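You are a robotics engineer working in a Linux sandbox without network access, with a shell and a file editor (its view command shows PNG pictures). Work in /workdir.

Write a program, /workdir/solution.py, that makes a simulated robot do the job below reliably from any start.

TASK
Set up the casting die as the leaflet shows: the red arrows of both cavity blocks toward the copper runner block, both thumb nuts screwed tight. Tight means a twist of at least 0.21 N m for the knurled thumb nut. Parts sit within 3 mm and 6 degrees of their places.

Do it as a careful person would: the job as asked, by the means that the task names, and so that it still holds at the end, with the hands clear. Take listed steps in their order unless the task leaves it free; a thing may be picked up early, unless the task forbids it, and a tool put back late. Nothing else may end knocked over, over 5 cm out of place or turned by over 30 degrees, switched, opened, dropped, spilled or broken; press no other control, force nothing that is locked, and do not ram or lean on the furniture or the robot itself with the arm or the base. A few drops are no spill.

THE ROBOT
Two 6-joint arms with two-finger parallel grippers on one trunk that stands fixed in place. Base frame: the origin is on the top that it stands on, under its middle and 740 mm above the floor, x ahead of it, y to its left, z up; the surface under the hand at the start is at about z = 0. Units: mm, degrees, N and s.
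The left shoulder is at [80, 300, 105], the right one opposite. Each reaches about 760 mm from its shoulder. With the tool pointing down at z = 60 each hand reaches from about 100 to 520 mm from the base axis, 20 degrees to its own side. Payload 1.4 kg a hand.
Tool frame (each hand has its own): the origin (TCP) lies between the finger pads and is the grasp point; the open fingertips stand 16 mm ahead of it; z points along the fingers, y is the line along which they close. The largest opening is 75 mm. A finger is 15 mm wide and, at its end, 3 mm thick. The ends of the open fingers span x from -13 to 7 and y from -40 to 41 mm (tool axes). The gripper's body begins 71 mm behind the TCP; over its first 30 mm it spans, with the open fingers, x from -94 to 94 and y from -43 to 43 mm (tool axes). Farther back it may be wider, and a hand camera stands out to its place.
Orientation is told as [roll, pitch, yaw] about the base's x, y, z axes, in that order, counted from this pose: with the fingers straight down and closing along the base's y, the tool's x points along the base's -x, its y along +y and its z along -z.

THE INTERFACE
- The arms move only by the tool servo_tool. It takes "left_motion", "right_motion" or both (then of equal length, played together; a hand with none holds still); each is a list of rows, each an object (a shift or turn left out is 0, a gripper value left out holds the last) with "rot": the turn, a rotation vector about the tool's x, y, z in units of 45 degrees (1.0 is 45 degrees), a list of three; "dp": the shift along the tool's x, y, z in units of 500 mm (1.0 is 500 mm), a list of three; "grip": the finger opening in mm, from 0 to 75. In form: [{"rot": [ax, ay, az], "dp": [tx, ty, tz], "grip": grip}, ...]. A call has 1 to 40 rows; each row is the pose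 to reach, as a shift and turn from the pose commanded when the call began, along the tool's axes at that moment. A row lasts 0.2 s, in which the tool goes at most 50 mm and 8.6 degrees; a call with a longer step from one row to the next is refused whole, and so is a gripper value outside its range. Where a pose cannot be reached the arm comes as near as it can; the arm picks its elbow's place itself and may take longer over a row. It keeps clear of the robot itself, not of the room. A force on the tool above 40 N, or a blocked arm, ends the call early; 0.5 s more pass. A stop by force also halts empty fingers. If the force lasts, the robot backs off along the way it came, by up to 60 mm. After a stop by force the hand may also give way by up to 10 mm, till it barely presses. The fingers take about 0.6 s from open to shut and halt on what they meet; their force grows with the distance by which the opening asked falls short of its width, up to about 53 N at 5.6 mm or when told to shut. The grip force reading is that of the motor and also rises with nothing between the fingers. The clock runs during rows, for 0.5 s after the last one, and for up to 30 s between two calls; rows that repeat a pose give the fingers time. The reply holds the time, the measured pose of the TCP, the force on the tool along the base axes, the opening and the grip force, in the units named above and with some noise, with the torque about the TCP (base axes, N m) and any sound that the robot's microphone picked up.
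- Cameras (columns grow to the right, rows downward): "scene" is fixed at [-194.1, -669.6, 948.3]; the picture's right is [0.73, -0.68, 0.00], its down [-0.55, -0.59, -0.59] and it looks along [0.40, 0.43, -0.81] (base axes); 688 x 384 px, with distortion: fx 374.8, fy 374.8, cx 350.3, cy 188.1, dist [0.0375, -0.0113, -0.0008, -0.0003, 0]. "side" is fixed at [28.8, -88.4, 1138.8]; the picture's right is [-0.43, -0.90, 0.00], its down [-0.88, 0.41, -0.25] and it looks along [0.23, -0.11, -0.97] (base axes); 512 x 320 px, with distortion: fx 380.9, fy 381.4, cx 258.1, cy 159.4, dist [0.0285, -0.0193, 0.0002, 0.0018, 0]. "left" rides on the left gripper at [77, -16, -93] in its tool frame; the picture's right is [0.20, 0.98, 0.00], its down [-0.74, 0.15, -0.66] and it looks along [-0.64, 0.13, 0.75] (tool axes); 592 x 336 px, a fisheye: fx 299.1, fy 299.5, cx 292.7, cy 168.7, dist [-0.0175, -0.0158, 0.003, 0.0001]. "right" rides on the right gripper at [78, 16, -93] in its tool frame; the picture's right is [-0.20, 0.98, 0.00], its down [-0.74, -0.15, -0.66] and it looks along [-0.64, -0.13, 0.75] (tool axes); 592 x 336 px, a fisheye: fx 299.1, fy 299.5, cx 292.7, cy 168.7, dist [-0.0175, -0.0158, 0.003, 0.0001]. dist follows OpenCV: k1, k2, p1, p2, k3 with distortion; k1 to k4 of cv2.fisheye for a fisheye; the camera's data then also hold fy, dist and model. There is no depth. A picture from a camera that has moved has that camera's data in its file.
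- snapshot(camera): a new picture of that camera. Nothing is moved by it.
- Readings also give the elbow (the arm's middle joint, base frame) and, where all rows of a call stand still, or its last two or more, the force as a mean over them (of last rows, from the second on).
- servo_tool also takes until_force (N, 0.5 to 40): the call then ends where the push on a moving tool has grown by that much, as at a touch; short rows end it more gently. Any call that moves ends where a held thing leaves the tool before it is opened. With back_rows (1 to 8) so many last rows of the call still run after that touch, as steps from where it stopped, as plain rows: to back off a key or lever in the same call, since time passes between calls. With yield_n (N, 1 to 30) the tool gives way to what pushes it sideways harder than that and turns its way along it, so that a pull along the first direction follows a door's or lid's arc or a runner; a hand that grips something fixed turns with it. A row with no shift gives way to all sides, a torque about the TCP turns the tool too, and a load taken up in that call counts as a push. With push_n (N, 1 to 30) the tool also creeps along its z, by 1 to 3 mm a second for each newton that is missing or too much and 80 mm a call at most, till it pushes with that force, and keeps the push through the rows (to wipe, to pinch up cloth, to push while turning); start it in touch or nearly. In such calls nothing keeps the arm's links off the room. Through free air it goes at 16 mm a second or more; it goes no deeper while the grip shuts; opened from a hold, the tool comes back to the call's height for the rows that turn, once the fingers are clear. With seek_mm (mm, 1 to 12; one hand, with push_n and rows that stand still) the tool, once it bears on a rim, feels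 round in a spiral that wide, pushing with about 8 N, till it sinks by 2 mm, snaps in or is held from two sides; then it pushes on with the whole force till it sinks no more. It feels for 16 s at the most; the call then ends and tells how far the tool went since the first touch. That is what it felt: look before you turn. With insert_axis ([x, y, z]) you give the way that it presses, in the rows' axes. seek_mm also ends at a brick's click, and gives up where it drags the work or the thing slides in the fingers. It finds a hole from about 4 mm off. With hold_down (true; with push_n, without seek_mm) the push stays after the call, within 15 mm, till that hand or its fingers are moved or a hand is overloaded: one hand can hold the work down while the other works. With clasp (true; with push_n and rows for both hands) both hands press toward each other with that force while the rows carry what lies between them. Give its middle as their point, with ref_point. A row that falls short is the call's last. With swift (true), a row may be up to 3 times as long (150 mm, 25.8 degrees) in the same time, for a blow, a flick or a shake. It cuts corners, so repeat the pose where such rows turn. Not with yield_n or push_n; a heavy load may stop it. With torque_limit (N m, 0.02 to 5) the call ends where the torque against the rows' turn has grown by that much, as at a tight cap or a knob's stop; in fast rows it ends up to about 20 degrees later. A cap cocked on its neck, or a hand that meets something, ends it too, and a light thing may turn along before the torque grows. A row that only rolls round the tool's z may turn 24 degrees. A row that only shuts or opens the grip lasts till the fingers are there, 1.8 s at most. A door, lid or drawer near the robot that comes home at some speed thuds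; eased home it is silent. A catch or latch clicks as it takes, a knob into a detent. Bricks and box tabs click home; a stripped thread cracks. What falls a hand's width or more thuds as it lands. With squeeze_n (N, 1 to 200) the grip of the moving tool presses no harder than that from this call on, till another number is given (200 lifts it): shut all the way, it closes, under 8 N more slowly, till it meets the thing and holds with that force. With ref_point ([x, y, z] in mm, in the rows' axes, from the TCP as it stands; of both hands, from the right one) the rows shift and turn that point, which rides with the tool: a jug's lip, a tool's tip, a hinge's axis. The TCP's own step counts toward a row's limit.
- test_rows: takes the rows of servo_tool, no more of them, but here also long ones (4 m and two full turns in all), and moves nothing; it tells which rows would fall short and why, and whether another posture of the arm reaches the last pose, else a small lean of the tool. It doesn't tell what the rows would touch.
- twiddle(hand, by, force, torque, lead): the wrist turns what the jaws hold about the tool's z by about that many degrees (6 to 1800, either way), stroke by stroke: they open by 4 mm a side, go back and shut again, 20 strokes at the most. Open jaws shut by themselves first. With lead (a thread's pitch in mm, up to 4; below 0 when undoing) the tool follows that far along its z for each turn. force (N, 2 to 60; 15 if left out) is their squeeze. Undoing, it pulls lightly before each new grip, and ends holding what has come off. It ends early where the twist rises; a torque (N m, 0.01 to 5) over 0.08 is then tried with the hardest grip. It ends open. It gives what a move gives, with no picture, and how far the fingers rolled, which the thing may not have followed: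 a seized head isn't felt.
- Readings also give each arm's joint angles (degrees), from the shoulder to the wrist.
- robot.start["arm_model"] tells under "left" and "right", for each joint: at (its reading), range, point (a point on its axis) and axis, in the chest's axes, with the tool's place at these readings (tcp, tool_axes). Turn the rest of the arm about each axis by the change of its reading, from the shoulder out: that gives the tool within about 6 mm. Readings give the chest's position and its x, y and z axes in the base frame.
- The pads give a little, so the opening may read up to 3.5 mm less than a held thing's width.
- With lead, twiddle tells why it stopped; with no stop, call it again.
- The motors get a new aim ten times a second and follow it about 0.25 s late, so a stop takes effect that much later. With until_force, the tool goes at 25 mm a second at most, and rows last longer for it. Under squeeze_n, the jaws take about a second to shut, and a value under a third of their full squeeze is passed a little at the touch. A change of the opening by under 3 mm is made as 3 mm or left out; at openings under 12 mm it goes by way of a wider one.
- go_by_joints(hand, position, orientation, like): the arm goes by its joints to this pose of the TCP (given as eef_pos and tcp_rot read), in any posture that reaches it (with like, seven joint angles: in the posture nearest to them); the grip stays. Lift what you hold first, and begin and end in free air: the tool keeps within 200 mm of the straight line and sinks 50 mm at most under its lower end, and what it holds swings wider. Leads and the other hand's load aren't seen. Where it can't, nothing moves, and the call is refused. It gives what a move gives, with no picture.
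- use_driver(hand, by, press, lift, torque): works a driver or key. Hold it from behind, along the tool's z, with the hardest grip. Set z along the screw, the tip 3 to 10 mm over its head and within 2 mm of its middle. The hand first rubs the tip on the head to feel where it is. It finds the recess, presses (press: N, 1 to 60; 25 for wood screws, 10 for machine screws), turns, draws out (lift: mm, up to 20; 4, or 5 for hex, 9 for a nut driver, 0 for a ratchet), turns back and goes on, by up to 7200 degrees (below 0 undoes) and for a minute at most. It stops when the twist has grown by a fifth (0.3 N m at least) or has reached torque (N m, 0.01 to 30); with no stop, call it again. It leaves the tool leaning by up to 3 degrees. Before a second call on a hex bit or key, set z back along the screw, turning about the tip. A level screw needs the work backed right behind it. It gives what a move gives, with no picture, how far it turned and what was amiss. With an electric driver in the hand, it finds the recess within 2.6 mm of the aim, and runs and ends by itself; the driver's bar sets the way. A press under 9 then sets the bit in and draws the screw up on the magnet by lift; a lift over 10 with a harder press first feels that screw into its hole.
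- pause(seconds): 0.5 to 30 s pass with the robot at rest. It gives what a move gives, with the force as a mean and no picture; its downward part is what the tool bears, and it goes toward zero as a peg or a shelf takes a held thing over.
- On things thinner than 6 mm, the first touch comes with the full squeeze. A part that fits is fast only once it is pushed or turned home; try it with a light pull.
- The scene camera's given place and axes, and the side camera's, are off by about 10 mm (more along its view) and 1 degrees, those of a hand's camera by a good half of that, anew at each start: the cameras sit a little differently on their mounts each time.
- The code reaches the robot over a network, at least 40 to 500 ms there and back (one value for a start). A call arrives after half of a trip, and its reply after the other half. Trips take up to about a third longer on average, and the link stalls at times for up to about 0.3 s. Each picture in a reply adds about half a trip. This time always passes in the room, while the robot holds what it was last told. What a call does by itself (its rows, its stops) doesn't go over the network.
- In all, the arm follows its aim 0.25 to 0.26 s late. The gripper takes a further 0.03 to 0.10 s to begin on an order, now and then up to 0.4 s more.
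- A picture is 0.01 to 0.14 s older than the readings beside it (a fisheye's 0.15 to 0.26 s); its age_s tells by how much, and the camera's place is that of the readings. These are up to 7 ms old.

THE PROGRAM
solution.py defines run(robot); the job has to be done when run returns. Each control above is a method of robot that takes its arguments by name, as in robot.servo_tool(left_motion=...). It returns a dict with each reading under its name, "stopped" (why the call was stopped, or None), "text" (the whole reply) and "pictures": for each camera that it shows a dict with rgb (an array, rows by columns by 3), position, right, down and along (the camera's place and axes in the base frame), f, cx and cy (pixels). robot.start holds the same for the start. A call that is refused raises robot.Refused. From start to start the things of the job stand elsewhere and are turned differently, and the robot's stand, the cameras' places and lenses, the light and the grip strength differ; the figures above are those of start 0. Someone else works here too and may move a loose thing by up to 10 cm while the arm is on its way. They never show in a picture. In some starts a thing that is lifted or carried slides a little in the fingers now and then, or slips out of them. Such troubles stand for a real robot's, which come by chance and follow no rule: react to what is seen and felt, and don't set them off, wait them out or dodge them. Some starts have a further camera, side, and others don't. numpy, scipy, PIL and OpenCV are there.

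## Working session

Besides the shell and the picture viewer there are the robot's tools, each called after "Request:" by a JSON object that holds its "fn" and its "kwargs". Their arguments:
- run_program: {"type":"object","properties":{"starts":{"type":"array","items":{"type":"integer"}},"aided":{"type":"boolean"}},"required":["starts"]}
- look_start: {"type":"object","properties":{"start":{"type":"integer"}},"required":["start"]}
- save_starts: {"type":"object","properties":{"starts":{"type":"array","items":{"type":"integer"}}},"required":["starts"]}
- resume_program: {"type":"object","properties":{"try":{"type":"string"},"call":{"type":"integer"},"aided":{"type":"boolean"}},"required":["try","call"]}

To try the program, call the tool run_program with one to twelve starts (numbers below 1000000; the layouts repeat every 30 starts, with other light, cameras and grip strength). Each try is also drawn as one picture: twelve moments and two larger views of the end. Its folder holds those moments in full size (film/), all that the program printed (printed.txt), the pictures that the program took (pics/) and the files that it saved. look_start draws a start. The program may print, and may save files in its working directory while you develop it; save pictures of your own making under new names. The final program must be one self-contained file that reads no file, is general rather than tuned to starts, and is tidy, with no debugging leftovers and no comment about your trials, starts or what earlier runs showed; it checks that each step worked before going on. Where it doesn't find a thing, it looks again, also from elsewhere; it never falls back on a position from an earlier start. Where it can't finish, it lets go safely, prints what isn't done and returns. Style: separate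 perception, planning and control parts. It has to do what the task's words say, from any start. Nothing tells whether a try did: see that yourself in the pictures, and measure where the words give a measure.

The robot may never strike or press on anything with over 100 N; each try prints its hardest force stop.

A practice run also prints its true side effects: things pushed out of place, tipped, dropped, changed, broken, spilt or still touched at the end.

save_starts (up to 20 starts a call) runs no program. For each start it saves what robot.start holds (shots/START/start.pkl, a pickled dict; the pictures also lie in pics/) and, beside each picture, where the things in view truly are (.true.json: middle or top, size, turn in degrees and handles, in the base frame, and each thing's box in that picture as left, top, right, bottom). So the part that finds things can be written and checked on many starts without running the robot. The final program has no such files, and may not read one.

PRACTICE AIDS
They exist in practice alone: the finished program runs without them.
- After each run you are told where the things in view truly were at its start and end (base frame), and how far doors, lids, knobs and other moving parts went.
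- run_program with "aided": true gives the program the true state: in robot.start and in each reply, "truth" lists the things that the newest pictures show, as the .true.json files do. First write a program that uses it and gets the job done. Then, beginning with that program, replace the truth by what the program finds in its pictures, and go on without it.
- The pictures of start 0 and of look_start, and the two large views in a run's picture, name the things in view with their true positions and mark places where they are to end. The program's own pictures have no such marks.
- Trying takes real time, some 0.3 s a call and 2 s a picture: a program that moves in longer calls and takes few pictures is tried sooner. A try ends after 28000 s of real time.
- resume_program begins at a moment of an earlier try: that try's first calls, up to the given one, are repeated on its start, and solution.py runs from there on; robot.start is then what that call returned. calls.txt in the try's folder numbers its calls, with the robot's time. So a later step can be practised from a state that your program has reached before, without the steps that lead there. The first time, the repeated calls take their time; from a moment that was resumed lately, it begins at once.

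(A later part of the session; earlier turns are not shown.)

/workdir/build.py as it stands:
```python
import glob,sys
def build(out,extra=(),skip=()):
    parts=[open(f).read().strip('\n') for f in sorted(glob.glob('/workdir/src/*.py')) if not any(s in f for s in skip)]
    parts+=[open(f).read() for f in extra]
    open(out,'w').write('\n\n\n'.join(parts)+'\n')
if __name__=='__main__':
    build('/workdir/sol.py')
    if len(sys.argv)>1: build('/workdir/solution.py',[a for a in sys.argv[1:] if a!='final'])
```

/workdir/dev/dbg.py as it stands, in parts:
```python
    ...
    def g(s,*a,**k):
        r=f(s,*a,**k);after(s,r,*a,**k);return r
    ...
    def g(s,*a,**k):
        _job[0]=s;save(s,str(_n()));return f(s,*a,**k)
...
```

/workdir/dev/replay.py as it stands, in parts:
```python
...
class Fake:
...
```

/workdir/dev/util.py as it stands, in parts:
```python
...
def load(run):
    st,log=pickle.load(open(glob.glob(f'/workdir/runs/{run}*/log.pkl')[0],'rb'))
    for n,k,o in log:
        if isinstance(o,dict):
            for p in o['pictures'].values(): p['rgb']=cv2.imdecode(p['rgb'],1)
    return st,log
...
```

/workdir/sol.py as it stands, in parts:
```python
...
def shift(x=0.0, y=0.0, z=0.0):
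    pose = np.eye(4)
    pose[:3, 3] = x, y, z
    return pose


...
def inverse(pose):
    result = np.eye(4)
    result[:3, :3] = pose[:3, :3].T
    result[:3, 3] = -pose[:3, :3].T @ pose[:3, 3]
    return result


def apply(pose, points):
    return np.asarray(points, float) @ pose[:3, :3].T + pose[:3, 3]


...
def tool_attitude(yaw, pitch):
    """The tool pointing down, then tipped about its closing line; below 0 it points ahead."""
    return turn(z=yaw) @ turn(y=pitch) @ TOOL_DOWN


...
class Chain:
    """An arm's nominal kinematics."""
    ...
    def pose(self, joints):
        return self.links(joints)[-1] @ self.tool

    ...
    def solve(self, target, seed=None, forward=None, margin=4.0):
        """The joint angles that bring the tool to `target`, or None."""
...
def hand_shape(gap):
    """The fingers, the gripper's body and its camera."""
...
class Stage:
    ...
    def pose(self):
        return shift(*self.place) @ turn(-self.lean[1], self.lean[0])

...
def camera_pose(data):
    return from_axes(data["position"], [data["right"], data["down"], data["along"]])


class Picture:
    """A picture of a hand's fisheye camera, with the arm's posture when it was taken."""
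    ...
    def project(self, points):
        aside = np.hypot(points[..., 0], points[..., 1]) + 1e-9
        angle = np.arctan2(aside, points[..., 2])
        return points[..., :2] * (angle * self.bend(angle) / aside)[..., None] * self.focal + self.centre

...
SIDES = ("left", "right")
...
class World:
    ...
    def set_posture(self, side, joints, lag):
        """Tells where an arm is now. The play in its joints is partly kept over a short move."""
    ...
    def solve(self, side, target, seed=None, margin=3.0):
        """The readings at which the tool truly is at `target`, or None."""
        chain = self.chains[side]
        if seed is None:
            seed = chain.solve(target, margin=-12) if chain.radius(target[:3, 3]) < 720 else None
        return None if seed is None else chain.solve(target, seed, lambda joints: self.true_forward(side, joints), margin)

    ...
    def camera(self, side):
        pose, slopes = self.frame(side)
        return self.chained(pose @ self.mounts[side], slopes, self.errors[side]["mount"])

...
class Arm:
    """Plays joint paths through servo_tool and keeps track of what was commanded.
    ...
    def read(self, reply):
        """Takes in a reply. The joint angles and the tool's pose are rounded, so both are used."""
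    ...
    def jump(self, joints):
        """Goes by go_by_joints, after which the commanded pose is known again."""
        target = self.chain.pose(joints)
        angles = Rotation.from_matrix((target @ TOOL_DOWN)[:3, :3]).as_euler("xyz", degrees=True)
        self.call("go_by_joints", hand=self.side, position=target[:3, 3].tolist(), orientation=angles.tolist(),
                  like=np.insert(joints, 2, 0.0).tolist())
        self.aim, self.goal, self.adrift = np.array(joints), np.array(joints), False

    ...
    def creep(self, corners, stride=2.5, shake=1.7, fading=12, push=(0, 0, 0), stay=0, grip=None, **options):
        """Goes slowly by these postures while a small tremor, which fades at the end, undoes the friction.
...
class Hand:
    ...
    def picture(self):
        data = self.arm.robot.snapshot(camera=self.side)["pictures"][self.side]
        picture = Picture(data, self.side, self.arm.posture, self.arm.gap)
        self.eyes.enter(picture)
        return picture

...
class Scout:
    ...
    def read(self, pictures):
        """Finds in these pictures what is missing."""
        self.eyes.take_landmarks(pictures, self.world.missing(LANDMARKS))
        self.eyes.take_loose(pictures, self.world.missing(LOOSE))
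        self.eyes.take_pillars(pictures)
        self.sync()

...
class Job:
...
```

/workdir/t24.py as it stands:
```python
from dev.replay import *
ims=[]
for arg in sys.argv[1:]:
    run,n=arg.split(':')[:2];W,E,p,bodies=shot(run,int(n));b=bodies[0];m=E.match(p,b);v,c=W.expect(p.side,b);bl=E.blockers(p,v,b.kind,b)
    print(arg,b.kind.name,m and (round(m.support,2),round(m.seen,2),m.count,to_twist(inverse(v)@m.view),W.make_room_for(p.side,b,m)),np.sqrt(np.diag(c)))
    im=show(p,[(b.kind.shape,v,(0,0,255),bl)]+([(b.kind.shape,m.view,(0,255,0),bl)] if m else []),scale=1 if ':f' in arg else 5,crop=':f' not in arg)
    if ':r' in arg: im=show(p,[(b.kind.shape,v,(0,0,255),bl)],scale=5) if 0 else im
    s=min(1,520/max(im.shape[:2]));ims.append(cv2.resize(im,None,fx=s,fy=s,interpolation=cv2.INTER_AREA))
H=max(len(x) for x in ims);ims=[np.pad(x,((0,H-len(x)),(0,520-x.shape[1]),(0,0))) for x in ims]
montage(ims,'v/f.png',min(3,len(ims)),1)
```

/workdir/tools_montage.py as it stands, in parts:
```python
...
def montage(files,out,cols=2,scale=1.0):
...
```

View /workdir/v/g.png

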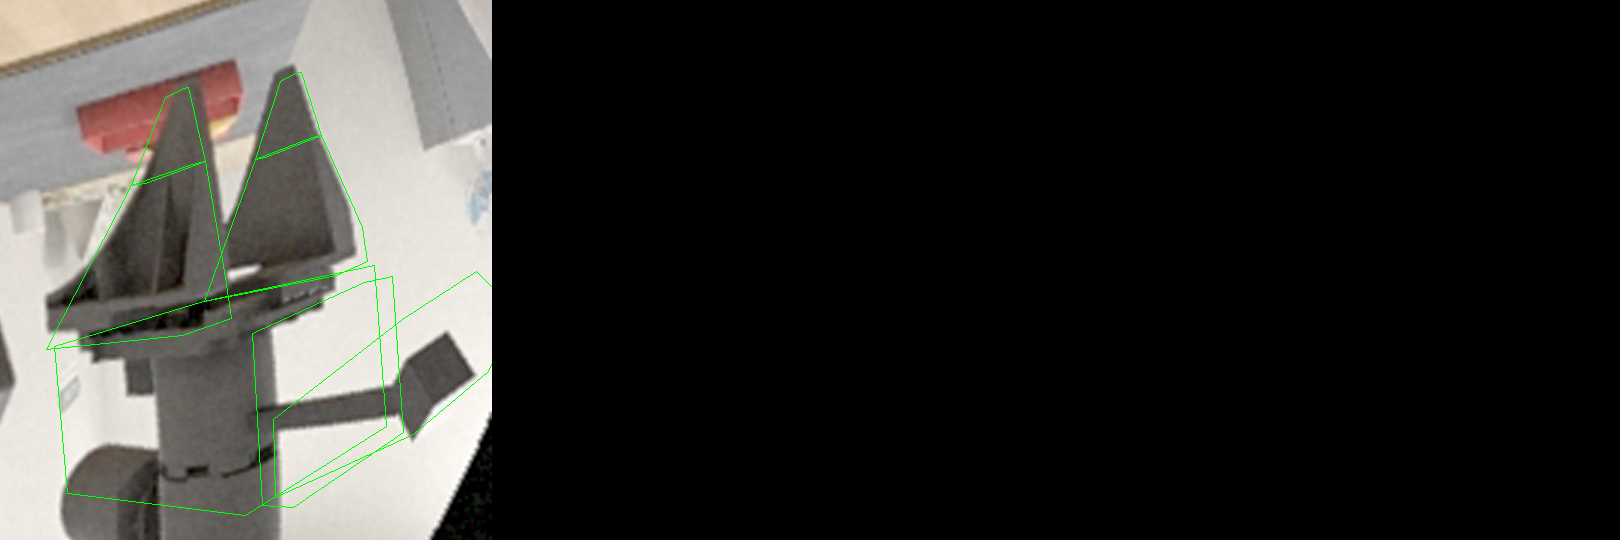

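```bash
cd /workdir && grep -n "def finger_shape" -B6 -A24 src/22_shapes.py; sed -n 1,110p src/22_shapes.py; cat > dev/x7.py <<'E'
def run(robot):
    job=Job(robot);L_,R_=job.hands['left'],job.hands['right']
    q=L_.arm.chain.solve(shift(300,110,230)@tool_attitude(-90,-40));print(q)
    L_.arm.jump(q)
    for yaw,grip in ((0,75),(45,75),(90,75),(90,20),(0,20),(-45,20)):
        q=R_.arm.chain.solve(shift(300,-60,70)@tool_attitude(yaw,0));print(q)
        if q is None: continue
        R_.arm.jump(q);R_.arm.grip(grip);R_.arm.creep([]);L_.arm.creep([]);L_.picture()
E
python3 build.py dev/x7.py dev/rec.py; python3 - <<'E'
from dev.replay import *
st=pickle.load(open('shots/0/start.pkl','rb'))
print(Chain(st,'left').solve(shift(300,110,230)@tool_attitude(-90,-40)),[Chain(st,'right').solve(shift(300,-60,130)@tool_attitude(y,0)) for y in (0,45,90,-45)])
E
sed -i 's/shift(300,-60,70)/shift(300,-60,130)/;s/shift(300,110,230)/shift(300,110,280)/' dev/x7.py;python3 build.py dev/x7.py dev/rec.py
```

```text
207-
208-OPEN, FINGERTIP = 75.0, 15.7
209-FINGER_BACK = np.array([[6.67, 2.88, 15.36], [6.81, 7.55, -11.87], [6.91, 25.95, -56.09]])
210-FINGER_PAD = np.array([[6.58, 0.05, 15.75], [-4.35, -0.04, 15.6], [-17.18, 0.02, 1.8], [-72.06, 3.55, -59.98]])
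211-
212-
213:def finger_shape(gap, eye):
214-    """The two fingers in the tool's frame, with the edges of their outlines as seen from `eye`."""
215-    shape = Shape()
216-    for side in (1, -1):
217-        back, pad = ((points + (0, gap / 2, 0)) * (1, side, 1) for points in (FINGER_BACK, FINGER_PAD))
218-        outline = [*back[::-1], *(pad if side * eye[1] < gap / 2 - 4 else pad[:1])]
219-        for start, end in zip(outline, outline[1:]):
220-            shape.line(start + (end - start) * 0.05, end - (end - start) * 0.05, spacing=4)
221-        for corners in ([(6.7, 3, FINGERTIP), (-4.4, 3, FINGERTIP), (6.8, 7.6, -12), (-30, 7.6, -12)],
222-                        [(6.8, 7.6, -12), (-30, 7.6, -12), (7, 27, -55), (7, 27, -70), (-80, 27, -70)]):
223-            corners = np.vstack([corners, np.array(corners) * (1, 0, 1)])
224-            shape.solid((corners + (0, gap / 2, 0)) * (1, side, 1))
225-    shape.box(-94, 20, -70, 70, -101, -68)
226-    return shape
227-
228-
229-@lru_cache
230-def hand_shape(gap):
231-    """The fingers, the gripper's body and its camera."""
232-    shape = Shape()
233-    for corners in finger_shape(gap, (0, 0, 0)).pieces[:-1]:
234-        shape.solid(corners)
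235-    shape.box(-94, 20, -50, 50, -140, -71)
236-    shape.box(20, 36, -40, 40, -140, -76)
237-    shape.solid([(x, y, z) for y in (-32, 32) for x, z in ((20, -140), (20, -110), (84, -81), (102, -99), (86, -118))])
# ======================================================================================
# Models: the parts and the hand
# ======================================================================================


class Shape:
    """Edges to match in pictures, and convex solids that hide edges and stand in the way."""

    def __init__(self):
        self.points, self.tangents = np.zeros((0, 3)), np.zeros((0, 3))
        self.flanks = np.zeros((0, 5))
        self.solids, self.pieces = [], []
        self.corners = np.zeros((0, 3))

    def line(self, start, end, spacing=2.5):
        start, end = np.array(start, float), np.array(end, float)
        count = max(2, round(length(end - start) / spacing))
        points = start + np.outer((np.arange(count) + 0.5) / count, end - start)
        self.points = np.vstack([self.points, points])
        self.tangents = np.vstack([self.tangents, np.tile((end - start) / length(end - start), (count, 1))])

    def loop(self, corners, spacing=2.5):
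        for start, end in zip(corners, corners[1:] + corners[:1]):
            self.line(start, end, spacing)

    def rectangle(self, x0, x1, half_width, z, spacing=2.5):
        self.loop([(x0, -half_width, z), (x1, -half_width, z), (x1, half_width, z), (x0, half_width, z)], spacing)

    def circle(self, radius, z, x=0.0, y=0.0):
        angles = np.linspace(0, 2 * np.pi, max(12, round(radius * 2.5)), endpoint=False)
        cos, sin, zero = np.cos(angles), np.sin(angles), np.zeros(len(angles))
        self.points = np.vstack([self.points, np.column_stack([x + radius * cos, y + radius * sin, zero + z])])
        self.tangents = np.vstack([self.tangents, np.column_stack([-sin, cos, zero])])

    def solid(self, corners):
        self.solids.append(np.unique(ConvexHull(corners).equations.round(5), axis=0))
        self.pieces.append(np.array(corners, float))
        self.corners = np.vstack([self.corners, corners])

    def box(self, x0, x1, y0, y1, z0, z1):
        self.solid(list(itertools.product((x0, x1), (y0, y1), (z0, z1))))

    def block(self, half_length, half_width, height, spacing=2.5):
        """The twelve edges of a block."""
        self.rectangle(-half_length, half_length, half_width, height, spacing)
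        self.rectangle(-half_length, half_length, half_width, 0, spacing * 1.5)
        for x, y in itertools.product((-half_length, half_length), (-half_width, half_width)):
            self.line((x, y, 0), (x, y, height), spacing)

    def frame(self, half_length, half_width, slot_length, slot_width, z0, z1):
        """The four solid walls round a slot."""
        for side in (1, -1):
            self.box(side * slot_length, side * half_length, -half_width, half_width, z0, z1)
            self.box(-half_length, half_length, side * slot_width, side * half_width, z0, z1)

    def drum(self, radius, z0, z1, x=0.0, y=0.0, top_radius=None):
        """A solid of revolution, whose outline in a picture depends on where it is seen from."""
        top_radius = top_radius or radius
        count = max(2, round((z1 - z0) / 3))
        for share in (np.arange(count) + 0.5) / count:
            flank = (x, y, z0 + (z1 - z0) * share, radius + (top_radius - radius) * share,
                     (top_radius - radius) / (z1 - z0))
            self.flanks = np.vstack([self.flanks, flank])
        self.solid([(*(r * heading(angle) + (x, y)), z)
                    for angle in range(0, 360, 24) for r, z in ((radius, z0), (top_radius, z1))])

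    def edges(self, eye):
        """Points and directions of the edges and outlines that are in sight from `eye`."""
        x, y, z, radius, slope = self.flanks.T
        toward = np.arctan2(eye[1] - y, eye[0] - x)
        aside = np.arccos(np.clip((radius + slope * (eye[2] - z)) / np.hypot(eye[0] - x, eye[1] - y), -1, 1))
        points, tangents = [self.points], [self.tangents]
        for angle in (toward + aside, toward - aside):
            cos, sin = np.cos(angle), np.sin(angle)
            points.append(np.column_stack([x + radius * cos, y + radius * sin, z]))
            tangents.append(np.column_stack([slope * cos, slope * sin, np.ones(len(z))]))
        points, tangents = np.vstack(points), np.vstack(tangents)
        seen = ~self.hides(points, eye)
        return points[seen], tangents[seen]

    def hides(self, points, eye, grown=-0.15):
        hidden = np.zeros(len(points), bool)
        for planes in self.solids:
            outside = points @ planes[:, :3].T + planes[:, 3] - grown
            rate = (eye - points) @ planes[:, :3].T
            crossing = -outside / np.where(np.abs(rate) < 1e-9, 1e-9, rate)
            enters = np.where(rate < 0, crossing, 0).max(axis=1).clip(0)
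            leaves = np.where(rate >= 0, crossing, 1).min(axis=1).clip(None, 1)
            hidden |= enters < leaves
        return hidden

    def distance(self, points):
        """A lower bound of each point's distance from the solids; below 0 inside."""
        return np.min([(points @ planes[:, :3].T + planes[:, 3]).max(axis=1) for planes in self.solids], axis=0)

    @cached_property
    def probes(self):
        """Points spread over the solids' surfaces."""
        points = [self.corners]
        for corners in self.pieces:
            for a, b in {tuple(sorted(pair)) for face in ConvexHull(corners).simplices
                         for pair in itertools.combinations(face, 2)}:
                points.append(np.linspace(corners[a], corners[b], 2 + int(length(corners[a] - corners[b]) / 9)))
        points = np.vstack(points)
        return points[np.unique(np.round(points / 5), axis=0, return_index=True)[1]]

    @cached_property
    def bounds(self):
        return self.corners.min(axis=0), self.corners.max(axis=0)

[ 25.96  -3.35  87.02  76.16  54.69 -57.57] [array([40.2 , 22.37, 76.58, 81.05, 89.99, 40.2 ]), array([44.99, 25.24, 72.49, 82.27, 90.  , -0.01]), array([ 49.79,  22.37,  76.57,  81.05,  90.  , -40.21]), array([37.62, 15.43, 85.87, 78.7 , 89.99, 82.62])]
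```

Request:
{"fn": "run_program", "kwargs": {"starts": [1]}}

```text
start 1: the program ran to its end; ended at 0 s after 0 calls; force stops 0; side effects: none; picture: runs/032_start1/film.png
truly, at the start (base frame, mm): copper runner block middle [484.0, 273.0, 19.0], turned 47.0 degrees; cavity block middle [136.0, 31.0, 10.0], turned 99.0 degrees; slot core middle [241.0, 356.0, 10.0], turned -88.0 degrees; cover block middle [133.0, -86.0, 6.0], turned -136.0 degrees; thick washer middle [289.0, 301.0, 6.0], turned 78.0 degrees; cavity block middle [274.0, -348.0, 10.0], turned -77.0 degrees; slot core middle [454.0, -184.0, 10.0], turned -73.0 degrees; cover block middle [152.0, -213.0, 6.0], turned 54.0 degrees; thick washer middle [378.0, -294.0, 6.0], turned -66.0 degrees; guide pillar middle [265.0, -440.0, 35.0], turned -114.0 degrees; guide pillar middle [311.0, -460.0, 35.0], turned -114.0 degrees; clamp plate middle [422.0, 65.0, 6.0], turned 81.0 degrees; sprue bush middle [367.0, -144.0, 12.0], turned 50.0 degrees; pouring cone middle [451.0, -330.0, 18.0], turned 121.0 degrees; knurled thumb nut middle [191.0, 121.0, 7.0], turned -100.0 degrees; knurled thumb nut middle [151.0, -487.0, 7.0], turned 11.0 degrees
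truly, at the end (base frame, mm): copper runner block middle [484.0, 273.0, 19.0], turned 47.0 degrees; cavity block middle [136.0, 31.0, 10.0], turned 99.0 degrees; slot core middle [241.0, 356.0, 10.0], turned -88.0 degrees; cover block middle [133.0, -86.0, 6.0], turned -136.0 degrees; thick washer middle [289.0, 301.0, 6.0], turned 78.0 degrees; cavity block middle [274.0, -348.0, 10.0], turned -77.0 degrees; slot core middle [454.0, -184.0, 10.0], turned -73.0 degrees; cover block middle [152.0, -213.0, 6.0], turned 54.0 degrees; thick washer middle [378.0, -294.0, 6.0], turned -66.0 degrees; guide pillar middle [265.0, -440.0, 35.0], turned -114.0 degrees; guide pillar middle [311.0, -460.0, 35.0], turned -114.0 degrees; clamp plate middle [422.0, 65.0, 6.0], turned 81.0 degrees; sprue bush middle [367.0, -144.0, 12.0], turned 50.0 degrees; pouring cone middle [451.0, -330.0, 18.0], turned 121.0 degrees; knurled thumb nut middle [191.0, 121.0, 7.0], turned -100.0 degrees; knurled thumb nut middle [151.0, -487.0, 7.0], turned 11.0 degrees
None
Traceback (most recent call last):
  File "solution.py", line 2577, in run
    try: _run(r)
         ~~~~^^^
  File "solution.py", line 2528, in run
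    L_.arm.jump(q)
    ~~~~~~~~~~~^^^
  File "solution.py", line 1791, in jump
    target = self.chain.pose(joints)
  File "solution.py", line 155, in pose
    return self.links(joints)[-1] @ self.tool
           ~~~~~~~~~~^^^^^^^^
  File "solution.py", line 150, in links
    angles = ((joints - self.rest) * RAD)[:, None, None]
               ~~~~~~~^~~~~~~~~~~
TypeError: unsupported operand type(s) for -: 'NoneType' and 'float'
cpu 0 calls 0
```

```bash
cd /workdir && sed -i 's/shift(300,110,280)@tool_attitude(-90,-40)/shift(300,100,225)@tool_attitude(-90,-40)/' dev/x7.py; python3 build.py dev/x7.py dev/rec.py; python3 - <<'E'
from dev.replay import *
st=pickle.load(open('shots/1/start.pkl','rb'))
print(Chain(st,'left').solve(shift(300,100,225)@tool_attitude(-90,-40)),[Chain(st,'right').solve(shift(300,-60,130)@tool_attitude(y,0)) for y in (0,45,90,-45)])
E
```

```text
[ 27.84  -3.14  88.18  73.55  55.36 -55.41] [array([40.2 , 22.36, 76.59, 81.05, 90.01, 40.19]), array([45.  , 25.23, 72.49, 82.27, 90.01, -0.  ]), array([ 49.81,  22.37,  76.57,  81.06,  90.  , -40.2 ]), array([37.62, 15.41, 85.89, 78.69, 90.01, 82.61])]
```

Request:
{"fn": "run_program", "kwargs": {"starts": [1]}}

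```text
start 1: the program ran to its end; ended at 20 s after 12 calls; force stops 0; side effects: none; picture: runs/033_start1/film.png
truly, at the start (base frame, mm): copper runner block middle [484.0, 273.0, 19.0], turned 47.0 degrees; cavity block middle [136.0, 31.0, 10.0], turned 99.0 degrees; slot core middle [241.0, 356.0, 10.0], turned -88.0 degrees; cover block middle [133.0, -86.0, 6.0], turned -136.0 degrees; thick washer middle [289.0, 301.0, 6.0], turned 78.0 degrees; cavity block middle [274.0, -348.0, 10.0], turned -77.0 degrees; slot core middle [454.0, -184.0, 10.0], turned -73.0 degrees; cover block middle [152.0, -213.0, 6.0], turned 54.0 degrees; thick washer middle [378.0, -294.0, 6.0], turned -66.0 degrees; guide pillar middle [265.0, -440.0, 35.0], turned -114.0 degrees; guide pillar middle [311.0, -460.0, 35.0], turned -114.0 degrees; clamp plate middle [422.0, 65.0, 6.0], turned 81.0 degrees; sprue bush middle [367.0, -144.0, 12.0], turned 50.0 degrees; pouring cone middle [451.0, -330.0, 18.0], turned 121.0 degrees; knurled thumb nut middle [191.0, 121.0, 7.0], turned -100.0 degrees; knurled thumb nut middle [151.0, -487.0, 7.0], turned 11.0 degrees
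truly, at the end (base frame, mm): copper runner block middle [484.0, 273.0, 19.0], turned 47.0 degrees; cavity block middle [136.0, 31.0, 10.0], turned 99.0 degrees; slot core middle [241.0, 356.0, 10.0], turned -88.0 degrees; cover block middle [133.0, -86.0, 6.0], turned -136.0 degrees; thick washer middle [289.0, 301.0, 6.0], turned 78.0 degrees; cavity block middle [274.0, -348.0, 10.0], turned -77.0 degrees; slot core middle [454.0, -184.0, 10.0], turned -73.0 degrees; cover block middle [152.0, -213.0, 6.0], turned 54.0 degrees; thick washer middle [378.0, -294.0, 6.0], turned -66.0 degrees; guide pillar middle [265.0, -440.0, 35.0], turned -114.0 degrees; guide pillar middle [311.0, -460.0, 35.0], turned -114.0 degrees; clamp plate middle [422.0, 65.0, 6.0], turned 81.0 degrees; sprue bush middle [367.0, -144.0, 12.0], turned 50.0 degrees; pouring cone middle [451.0, -330.0, 18.0], turned 121.0 degrees; knurled thumb nut middle [191.0, 121.0, 7.0], turned -100.0 degrees; knurled thumb nut middle [151.0, -487.0, 7.0], turned 11.0 degrees
[ 27.84  -3.14  88.18  73.55  55.36 -55.41]
[40.2  22.36 76.59 81.05 90.01 40.19]
[45.   25.23 72.49 82.27 90.01 -0.  ]
[ 49.81  22.37  76.57  81.06  90.   -40.2 ]
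Traceback (most recent call last):
  File "solution.py", line 1742, in call
    self.read(getattr(self.robot, control)(**arguments))
              ~~~~~~~~~~~~~~~~~~~~~~~~~~~~^^^^^^^^^^^^^
  File "solution.py", line 2544, in g
    try: o=f(**kw)
           ~^^^^^^
Refused: it found no way there; nothing moved

The above exception was the direct cause of the following exception:

Traceback (most recent call last):
  File "solution.py", line 2577, in run
    try: _run(r)
         ~~~~^^^
  File "solution.py", line 2532, in run
    R_.arm.jump(q);R_.arm.grip(grip);R_.arm.creep([]);L_.arm.creep([]);L_.picture()
    ~~~~~~~~~~~^^^
  File "solution.py", line 1793, in jump
    self.call("go_by_joints", hand=self.side, position=target[:3, 3].tolist(), orientation=angles.tolist(),
    ~~~~~~~~~^^^^^^^^^^^^^^^^^^^^^^^^^^^^^^^^^^^^^^^^^^^^^^^^^^^^^^^^^^^^^^^^^^^^^^^^^^^^^^^^^^^^^^^^^^^^^^
  File "solution.py", line 1745, in call
    raise Trouble(f"a move of the {self.side} arm was refused: {refusal}") from refusal
<run_path>.Trouble: a move of the right arm was refused: it found no way there; nothing moved
cpu 0 calls 12
```

```bash
cd /workdir && cat > t45.py <<'E'
from dev.replay import *
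r=Fake('033_start1');G['_R'][0]=r;ims=[]
arms={s:Arm(r,s) for s in SIDES};mount=inverse(arms['left'].reading)@camera_pose(r.start['pictures']['left'])
W=at('028_start1',max(int(f.split('_')[-1][:-4]) for f in glob.glob('runs/028_start1/ck_[0-9]*.pkl')))[1].world
for n,k,o in r.log:
    if n=='servo_tool':
        for a in arms.values(): a.read(o);W.set_posture(a.side,a.joints,np.zeros(6))
    if n=='snapshot':
        d=o['pictures']['left'];p=Picture({**d,'rgb':cv2.imdecode(d['rgb'],1)},'left',None,75);v=inverse(W.camera('left')[0])@W.pose('right');eye=inverse(v)[:3,3];print(eye)
        im=cv2.resize((255*(p.rgb[...,::-1]/255)**.55).astype(np.uint8),None,fx=3,fy=3,interpolation=cv2.INTER_CUBIC);U=[]
        for piece in hand_shape(74).pieces:
            u=p.project(apply(v,piece))*3+1;U.append(u);cv2.polylines(im,[cv2.convexHull(u.astype(np.int32))],1,(0,255,0))
        ims.append(im)
montage(ims,'v/g.png',2,.55)
E
python3 t45.py
```

```text
[  28.55  258.07 -125.06]
[-165.02  202.08 -120.76]
```

View /workdir/v/g.png

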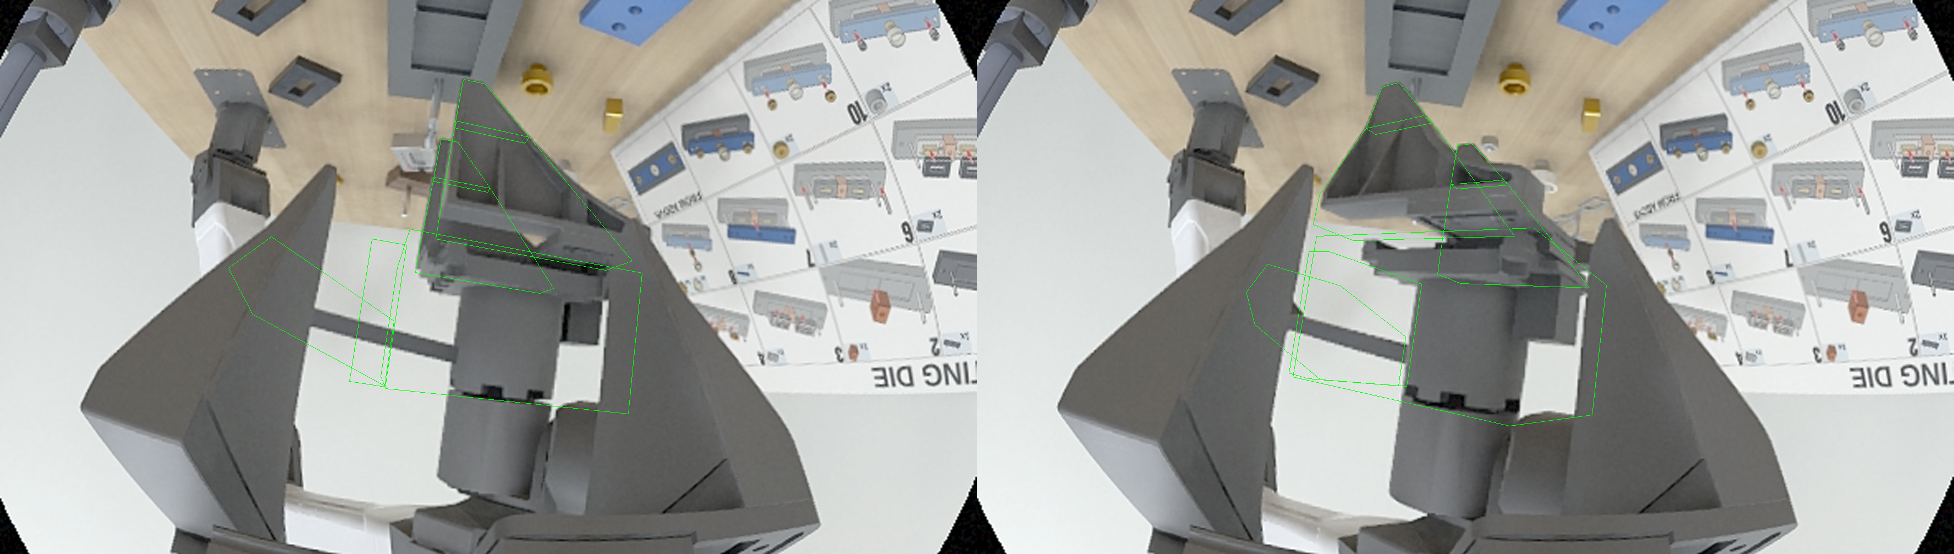

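```bash
cd /workdir && grep -n "TAKE pouring" -A75 runs/030_start52/trace.txt | cut -c1-140 | grep -v "stage"; grep "TAKE\|TROUB\|STOP\|SOUND\|sweep" runs/030_start52/trace.txt | tail -22 | cut -c1-140
```

```text
176:375 TAKE pouring cone right pitch 30 cost 8.3 4.7 seat [331.3 -176.9 0.0]
177-  377 look 1 / 1 0.59/1.00   gap 61.8 w 0.0
178-  379 look 1 / 1 0.58/1.00   gap 61.8 w 0.0
179-  381 look 1 / 1 0.64/1.00   gap 61.8 w 0.0
180-  385 look 4 / 4 0.57/0.78 0.62/0.14  [4.2 2.1 42.9 -0.6 -0.6 0.8] gap 40.6 w 0.5
181-  389 look 4 / 4 0.55/0.78 0.64/0.19  [-0.9 -2.2 19.8 -0.3 5.6 -0.2] gap 40.6 w 0.4
182-  391 look 4 / 4 0.59/0.78 0.61/0.19  [-0.7 -0.7 18.7 -0.2 5.9 -0.1] gap 40.6 w 0.4
188-  397 look 4 / 4 0.64/0.68 0.62/0.25  [-1.2 0.9 -0.8 0.1 0.3 0.2] gap 40.6 w 0.4
189-  attempt True [6.0 0.0]
190-  401 look 4 / 4 0.69/0.90  [-0.8 1.2 -0.5 -0.2 -0.1 0.0] gap 50.9 w 0.0
191-403 TAKE thick washer left pitch 0 cost 7.5 4.6 seat [223.4 414.3 -0.1]
192-  405 look 1 / 1 0.52/1.00   gap 40.0 w 0.0
193-  407 look 1 / 1 0.51/1.00   gap 40.0 w 0.0
194-  409 look 1 / 1 0.55/1.00   gap 40.0 w 0.0
195-  413 look 5 / 5 0.60/0.57 0.42/0.43  [-0.1 1.2 49.3 2.0 -3.6 0.3] gap 18.2 w 0.2
196-  418 look 6 / 6 0.63/0.57 0.41/0.40  [-1.1 -1.2 39.6 8.8 -8.9 -0.3] gap 18.2 w 0.2
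202-  425 look 3 / 4 0.51/0.45 0.40/0.38  [0.4 -0.4 0.0 0.3 -0.3 -0.0] gap 18.2 w 0.2
203-  attempt True [-8.5 -8.5]
204-  429 look 5 / 5 0.58/0.88  [0.2 -0.1 -0.0 0.0 0.0 0.0] gap 28.2 w 0.0
205-430 TAKE thick washer right pitch 0 cost 9.2 6.6 seat [320.5 -355.1 -0.0]
206-  432 look 2 / 2 0.59/1.00   gap 39.7 w 0.0
207-  434 look 2 / 2 0.50/1.00   gap 39.7 w 0.0
208-  436 look 2 / 2 0.55/1.00   gap 39.7 w 0.0
209-  440 look 4 / 4 0.65/0.59 0.62/0.17  [0.7 2.5 51.9 0.3 -0.6 0.5] gap 18.6 w 0.2
210-  445 look 4 / 4 0.70/0.59 0.55/0.18  [-1.8 0.4 35.6 0.1 -11.7 0.1] gap 18.6 w 0.2
211-  447 look 3 / 3 0.69/0.59 0.47/0.18  [-1.6 -0.0 37.4 -0.0 -11.8 0.1] gap 18.6 w 0.2
217-  454 look 5 / 5 0.45/0.47 0.49/0.12  [-0.7 -0.2 0.6 -0.1 -0.0 0.1] gap 18.2 w 0.2
218-  attempt True [-12.0 0.0]
219-  458 look 4 / 4 0.65/0.88  [-0.2 -0.2 0.0 -0.0 0.0 0.0] gap 28.5 w 0.0
220-459 TAKE thumb nut left pitch 0 cost 6.9 2.5 seat [356.2 -44.0 0.1]
221-  461 look 5 / 5 0.55/1.00   gap 49.3 w 0.0
222-  463 look 5 / 5 0.54/1.00   gap 49.3 w 0.0
223-  465 look 3 / 3 0.52/1.00   gap 49.3 w 0.0
224-  467 look 3 / 3 0.53/1.00   gap 49.3 w 0.0
225-  469 look 3 / 3 0.51/1.00   gap 49.3 w 0.0
226-  472 STOPPED stopped in row 4 (left hand): the held thing left the tool; the commanded pose is now the measured one
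227-472 TROUBLE the thumb nut slipped out of the hand
228-  476 look 0 / 0    gap 74.6 w 0.0
229-  478 look 6 / 6    gap 74.6 w 0.0
230-  480 look 5 / 5    gap 74.6 w 0.0
231-481 TAKE thumb nut left pitch 0 cost 7.1 3.2 seat [319.8 -12.6 -0.0]
232-  483 look 2 / 2 0.60/0.45   gap 49.0 w 0.0
233-  485 look 2 / 2 - MISS  gap 49.0 w 0.0
234-485 TROUBLE the thumb nut isn't where it was
235-  489 look 2 / 2    gap 74.6 w 0.0
236-  491 look 6 / 6    gap 74.6 w 0.0
237-  493 look 5 / 5    gap 74.6 w 0.0
238-494 TAKE thumb nut left pitch 0 cost 7.1 3.2 seat [319.4 -12.6 -0.0]
239-  496 look 2 / 2 0.42/0.41   gap 49.0 w 0.0
240-  498 look 1 / 1 - MISS  gap 49.0 w 0.0
241-498 TROUBLE the thumb nut isn't where it was
242-  502 look 2 / 2    gap 74.6 w 0.0
243-  504 look 6 / 6    gap 74.6 w 0.0
244-  506 look 5 / 5    gap 74.6 w 0.0
245-507 TAKE thumb nut left pitch 0 cost 7.1 3.2 seat [319.7 -12.7 -0.0]
246-  509 look 2 / 2 0.58/0.41   gap 49.0 w 0.0
247-  511 look 1 / 1 - MISS  gap 49.0 w 0.0
248-511 TROUBLE the thumb nut isn't where it was
249-  515 look 2 / 2    gap 74.6 w 0.0
250-  517 look 6 / 6    gap 74.6 w 0.0
251-  519 look 5 / 5    gap 74.6 w 0.0
319 TAKE clamp plate left pitch 0 cost 7.5 3.7 seat [430.2 146.3 0.1]
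345 TAKE sprue bush right pitch 30 cost 10.3 7.5 seat [160.4 -210.4 0.0]
375 TAKE pouring cone right pitch 30 cost 8.3 4.7 seat [331.3 -176.9 0.0]
403 TAKE thick washer left pitch 0 cost 7.5 4.6 seat [223.4 414.3 -0.1]
430 TAKE thick washer right pitch 0 cost 9.2 6.6 seat [320.5 -355.1 -0.0]
459 TAKE thumb nut left pitch 0 cost 6.9 2.5 seat [356.2 -44.0 0.1]
  472 STOPPED stopped in row 4 (left hand): the held thing left the tool; the commanded pose is now the measured one
472 TROUBLE the thumb nut slipped out of the hand
481 TAKE thumb nut left pitch 0 cost 7.1 3.2 seat [319.8 -12.6 -0.0]
485 TROUBLE the thumb nut isn't where it was
494 TAKE thumb nut left pitch 0 cost 7.1 3.2 seat [319.4 -12.6 -0.0]
498 TROUBLE the thumb nut isn't where it was
507 TAKE thumb nut left pitch 0 cost 7.1 3.2 seat [319.7 -12.7 -0.0]
511 TROUBLE the thumb nut isn't where it was
520 TAKE thumb nut left pitch 0 cost 7.1 3.2 seat [320.0 -12.2 -0.0]
524 TROUBLE the thumb nut isn't where it was
533 TAKE thumb nut left pitch 0 cost 7.1 3.2 seat [319.6 -12.2 -0.0]
537 TROUBLE the thumb nut isn't where it was
546 TAKE thumb nut left pitch 0 cost 7.1 3.2 seat [320.1 -12.4 -0.0]
  sweep 34
569 TAKE thumb nut left pitch 0 cost 9.2 2.5 seat [524.8 470.7 0.0]
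  sweep 35
```

```bash
cd /workdir && python3 t24.py 030_start52:483:f 030_start52:485:f 030_start52:498:f 030_start52:397:f 030_start52:401:f 030_start52:458:f; grep -n "^546" -A22 runs/030_start52/trace.txt | cut -c1-120
```

```text
030_start52:483:f thumb nut (np.float64(0.6), 0.45, 33, array([-1.18,  3.57, -1.16,  0.51,  0.27,  0.13]), True) [1.67 1.66 0.28 0.14 0.14 6.19]
030_start52:485:f thumb nut None [0.35 0.4  0.28 0.14 0.14 6.19]
030_start52:498:f thumb nut None [0.38 0.46 0.27 0.14 0.14 6.19]
030_start52:397:f pouring cone (np.float64(0.65), 0.67, 107, array([ 0.01, -0.02,  0.01,  0.  , -0.01,  0.  ]), True) [0.15 0.48 0.17 0.19 0.22 0.72]
030_start52:401:f pouring cone (np.float64(0.71), 0.9, 132, array([-0.76, -2.24, -1.3 , -0.13, -0.1 ,  0.  ]), True) [0.57 0.68 0.41 0.31 0.31 0.51]
030_start52:458:f thick washer (np.float64(0.65), 0.88, 52, array([ 0.34, -0.45,  0.06, -0.02, -0.02,  0.  ]), True) [0.54 0.67 0.34 0.31 0.31 0.51]
266:546 TAKE thumb nut left pitch 0 cost 7.1 3.2 seat [320.1 -12.4 -0.0]
267-  548 look 2 / 2 0.50/0.44   gap 49.0 w 0.0
268-  550 look 2 / 2 0.55/0.31   gap 49.0 w 0.0
269-  552 look 2 / 2 - MISS  gap 49.0 w 0.0
270-  556 look 3 / 3 0.56/0.68 0.54/0.10  [-2.6 -0.4 38.8 -0.2 -1.8 -0.2] gap 28.2 w 0.5
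271-  561 look 3 / 3 0.53/0.66 0.55/0.09  [2.1 -0.1 27.4 -0.1 9.8 -0.0] gap 28.2 w 0.5
272-    562 stage [3.4 0.8 15.7 -0.0 9.9 -0.1] [0.2 -0.2 -0.2]
273-    563 stage [-1.6 0.4 15.3 0.1 10.4 -0.1] [1.2 -0.2 0.8]
274-    564 stage [0.2 0.1 9.2 0.5 -0.2 0.0] [1.0 -0.1 -0.1]
275-    565 stage [0.5 0.9 3.1 0.4 -0.3 0.0] [0.5 0.8 -0.8]
276-  566 look 1 / 1 0.55/0.67 -  [0.4 0.9 3.0 0.4 -0.3 0.0] gap 28.2 w 0.5
277-  attempt True [10.0 -0.0]
278-  sweep 34
279-569 TAKE thumb nut left pitch 0 cost 9.2 2.5 seat [524.8 470.7 0.0]
280-  572 look 1 / 1 0.62/1.00   gap 49.0 w 0.0
281-  574 look 1 / 1 0.55/1.00   gap 49.0 w 0.0
282-  576 look 1 / 1 0.53/1.00   gap 49.0 w 0.0
283-  578 look 1 / 1 0.49/1.00   gap 49.0 w 0.0
284-  580 look 1 / 1 0.57/1.00   gap 49.0 w 0.0
285-  585 look 3 / 6 0.63/0.67 0.29/0.36  [1.0 1.8 40.2 0.7 -0.3 0.2] gap 28.2 w 0.5
286-  589 look 3 / 7 0.52/0.67 0.39/0.36  [-2.8 6.3 31.1 1.8 -9.7 -0.3] gap 28.2 w 0.4
287-  591 look 3 / 7 0.51/0.67 0.37/0.36  [-2.7 6.0 31.0 1.9 -9.7 -0.3] gap 28.2 w 0.4
288-  593 look 4 / 7 0.52/0.67 0.42/0.36  [-3.5 6.0 30.5 1.5 -9.6 -0.3] gap 28.2 w 0.4
```

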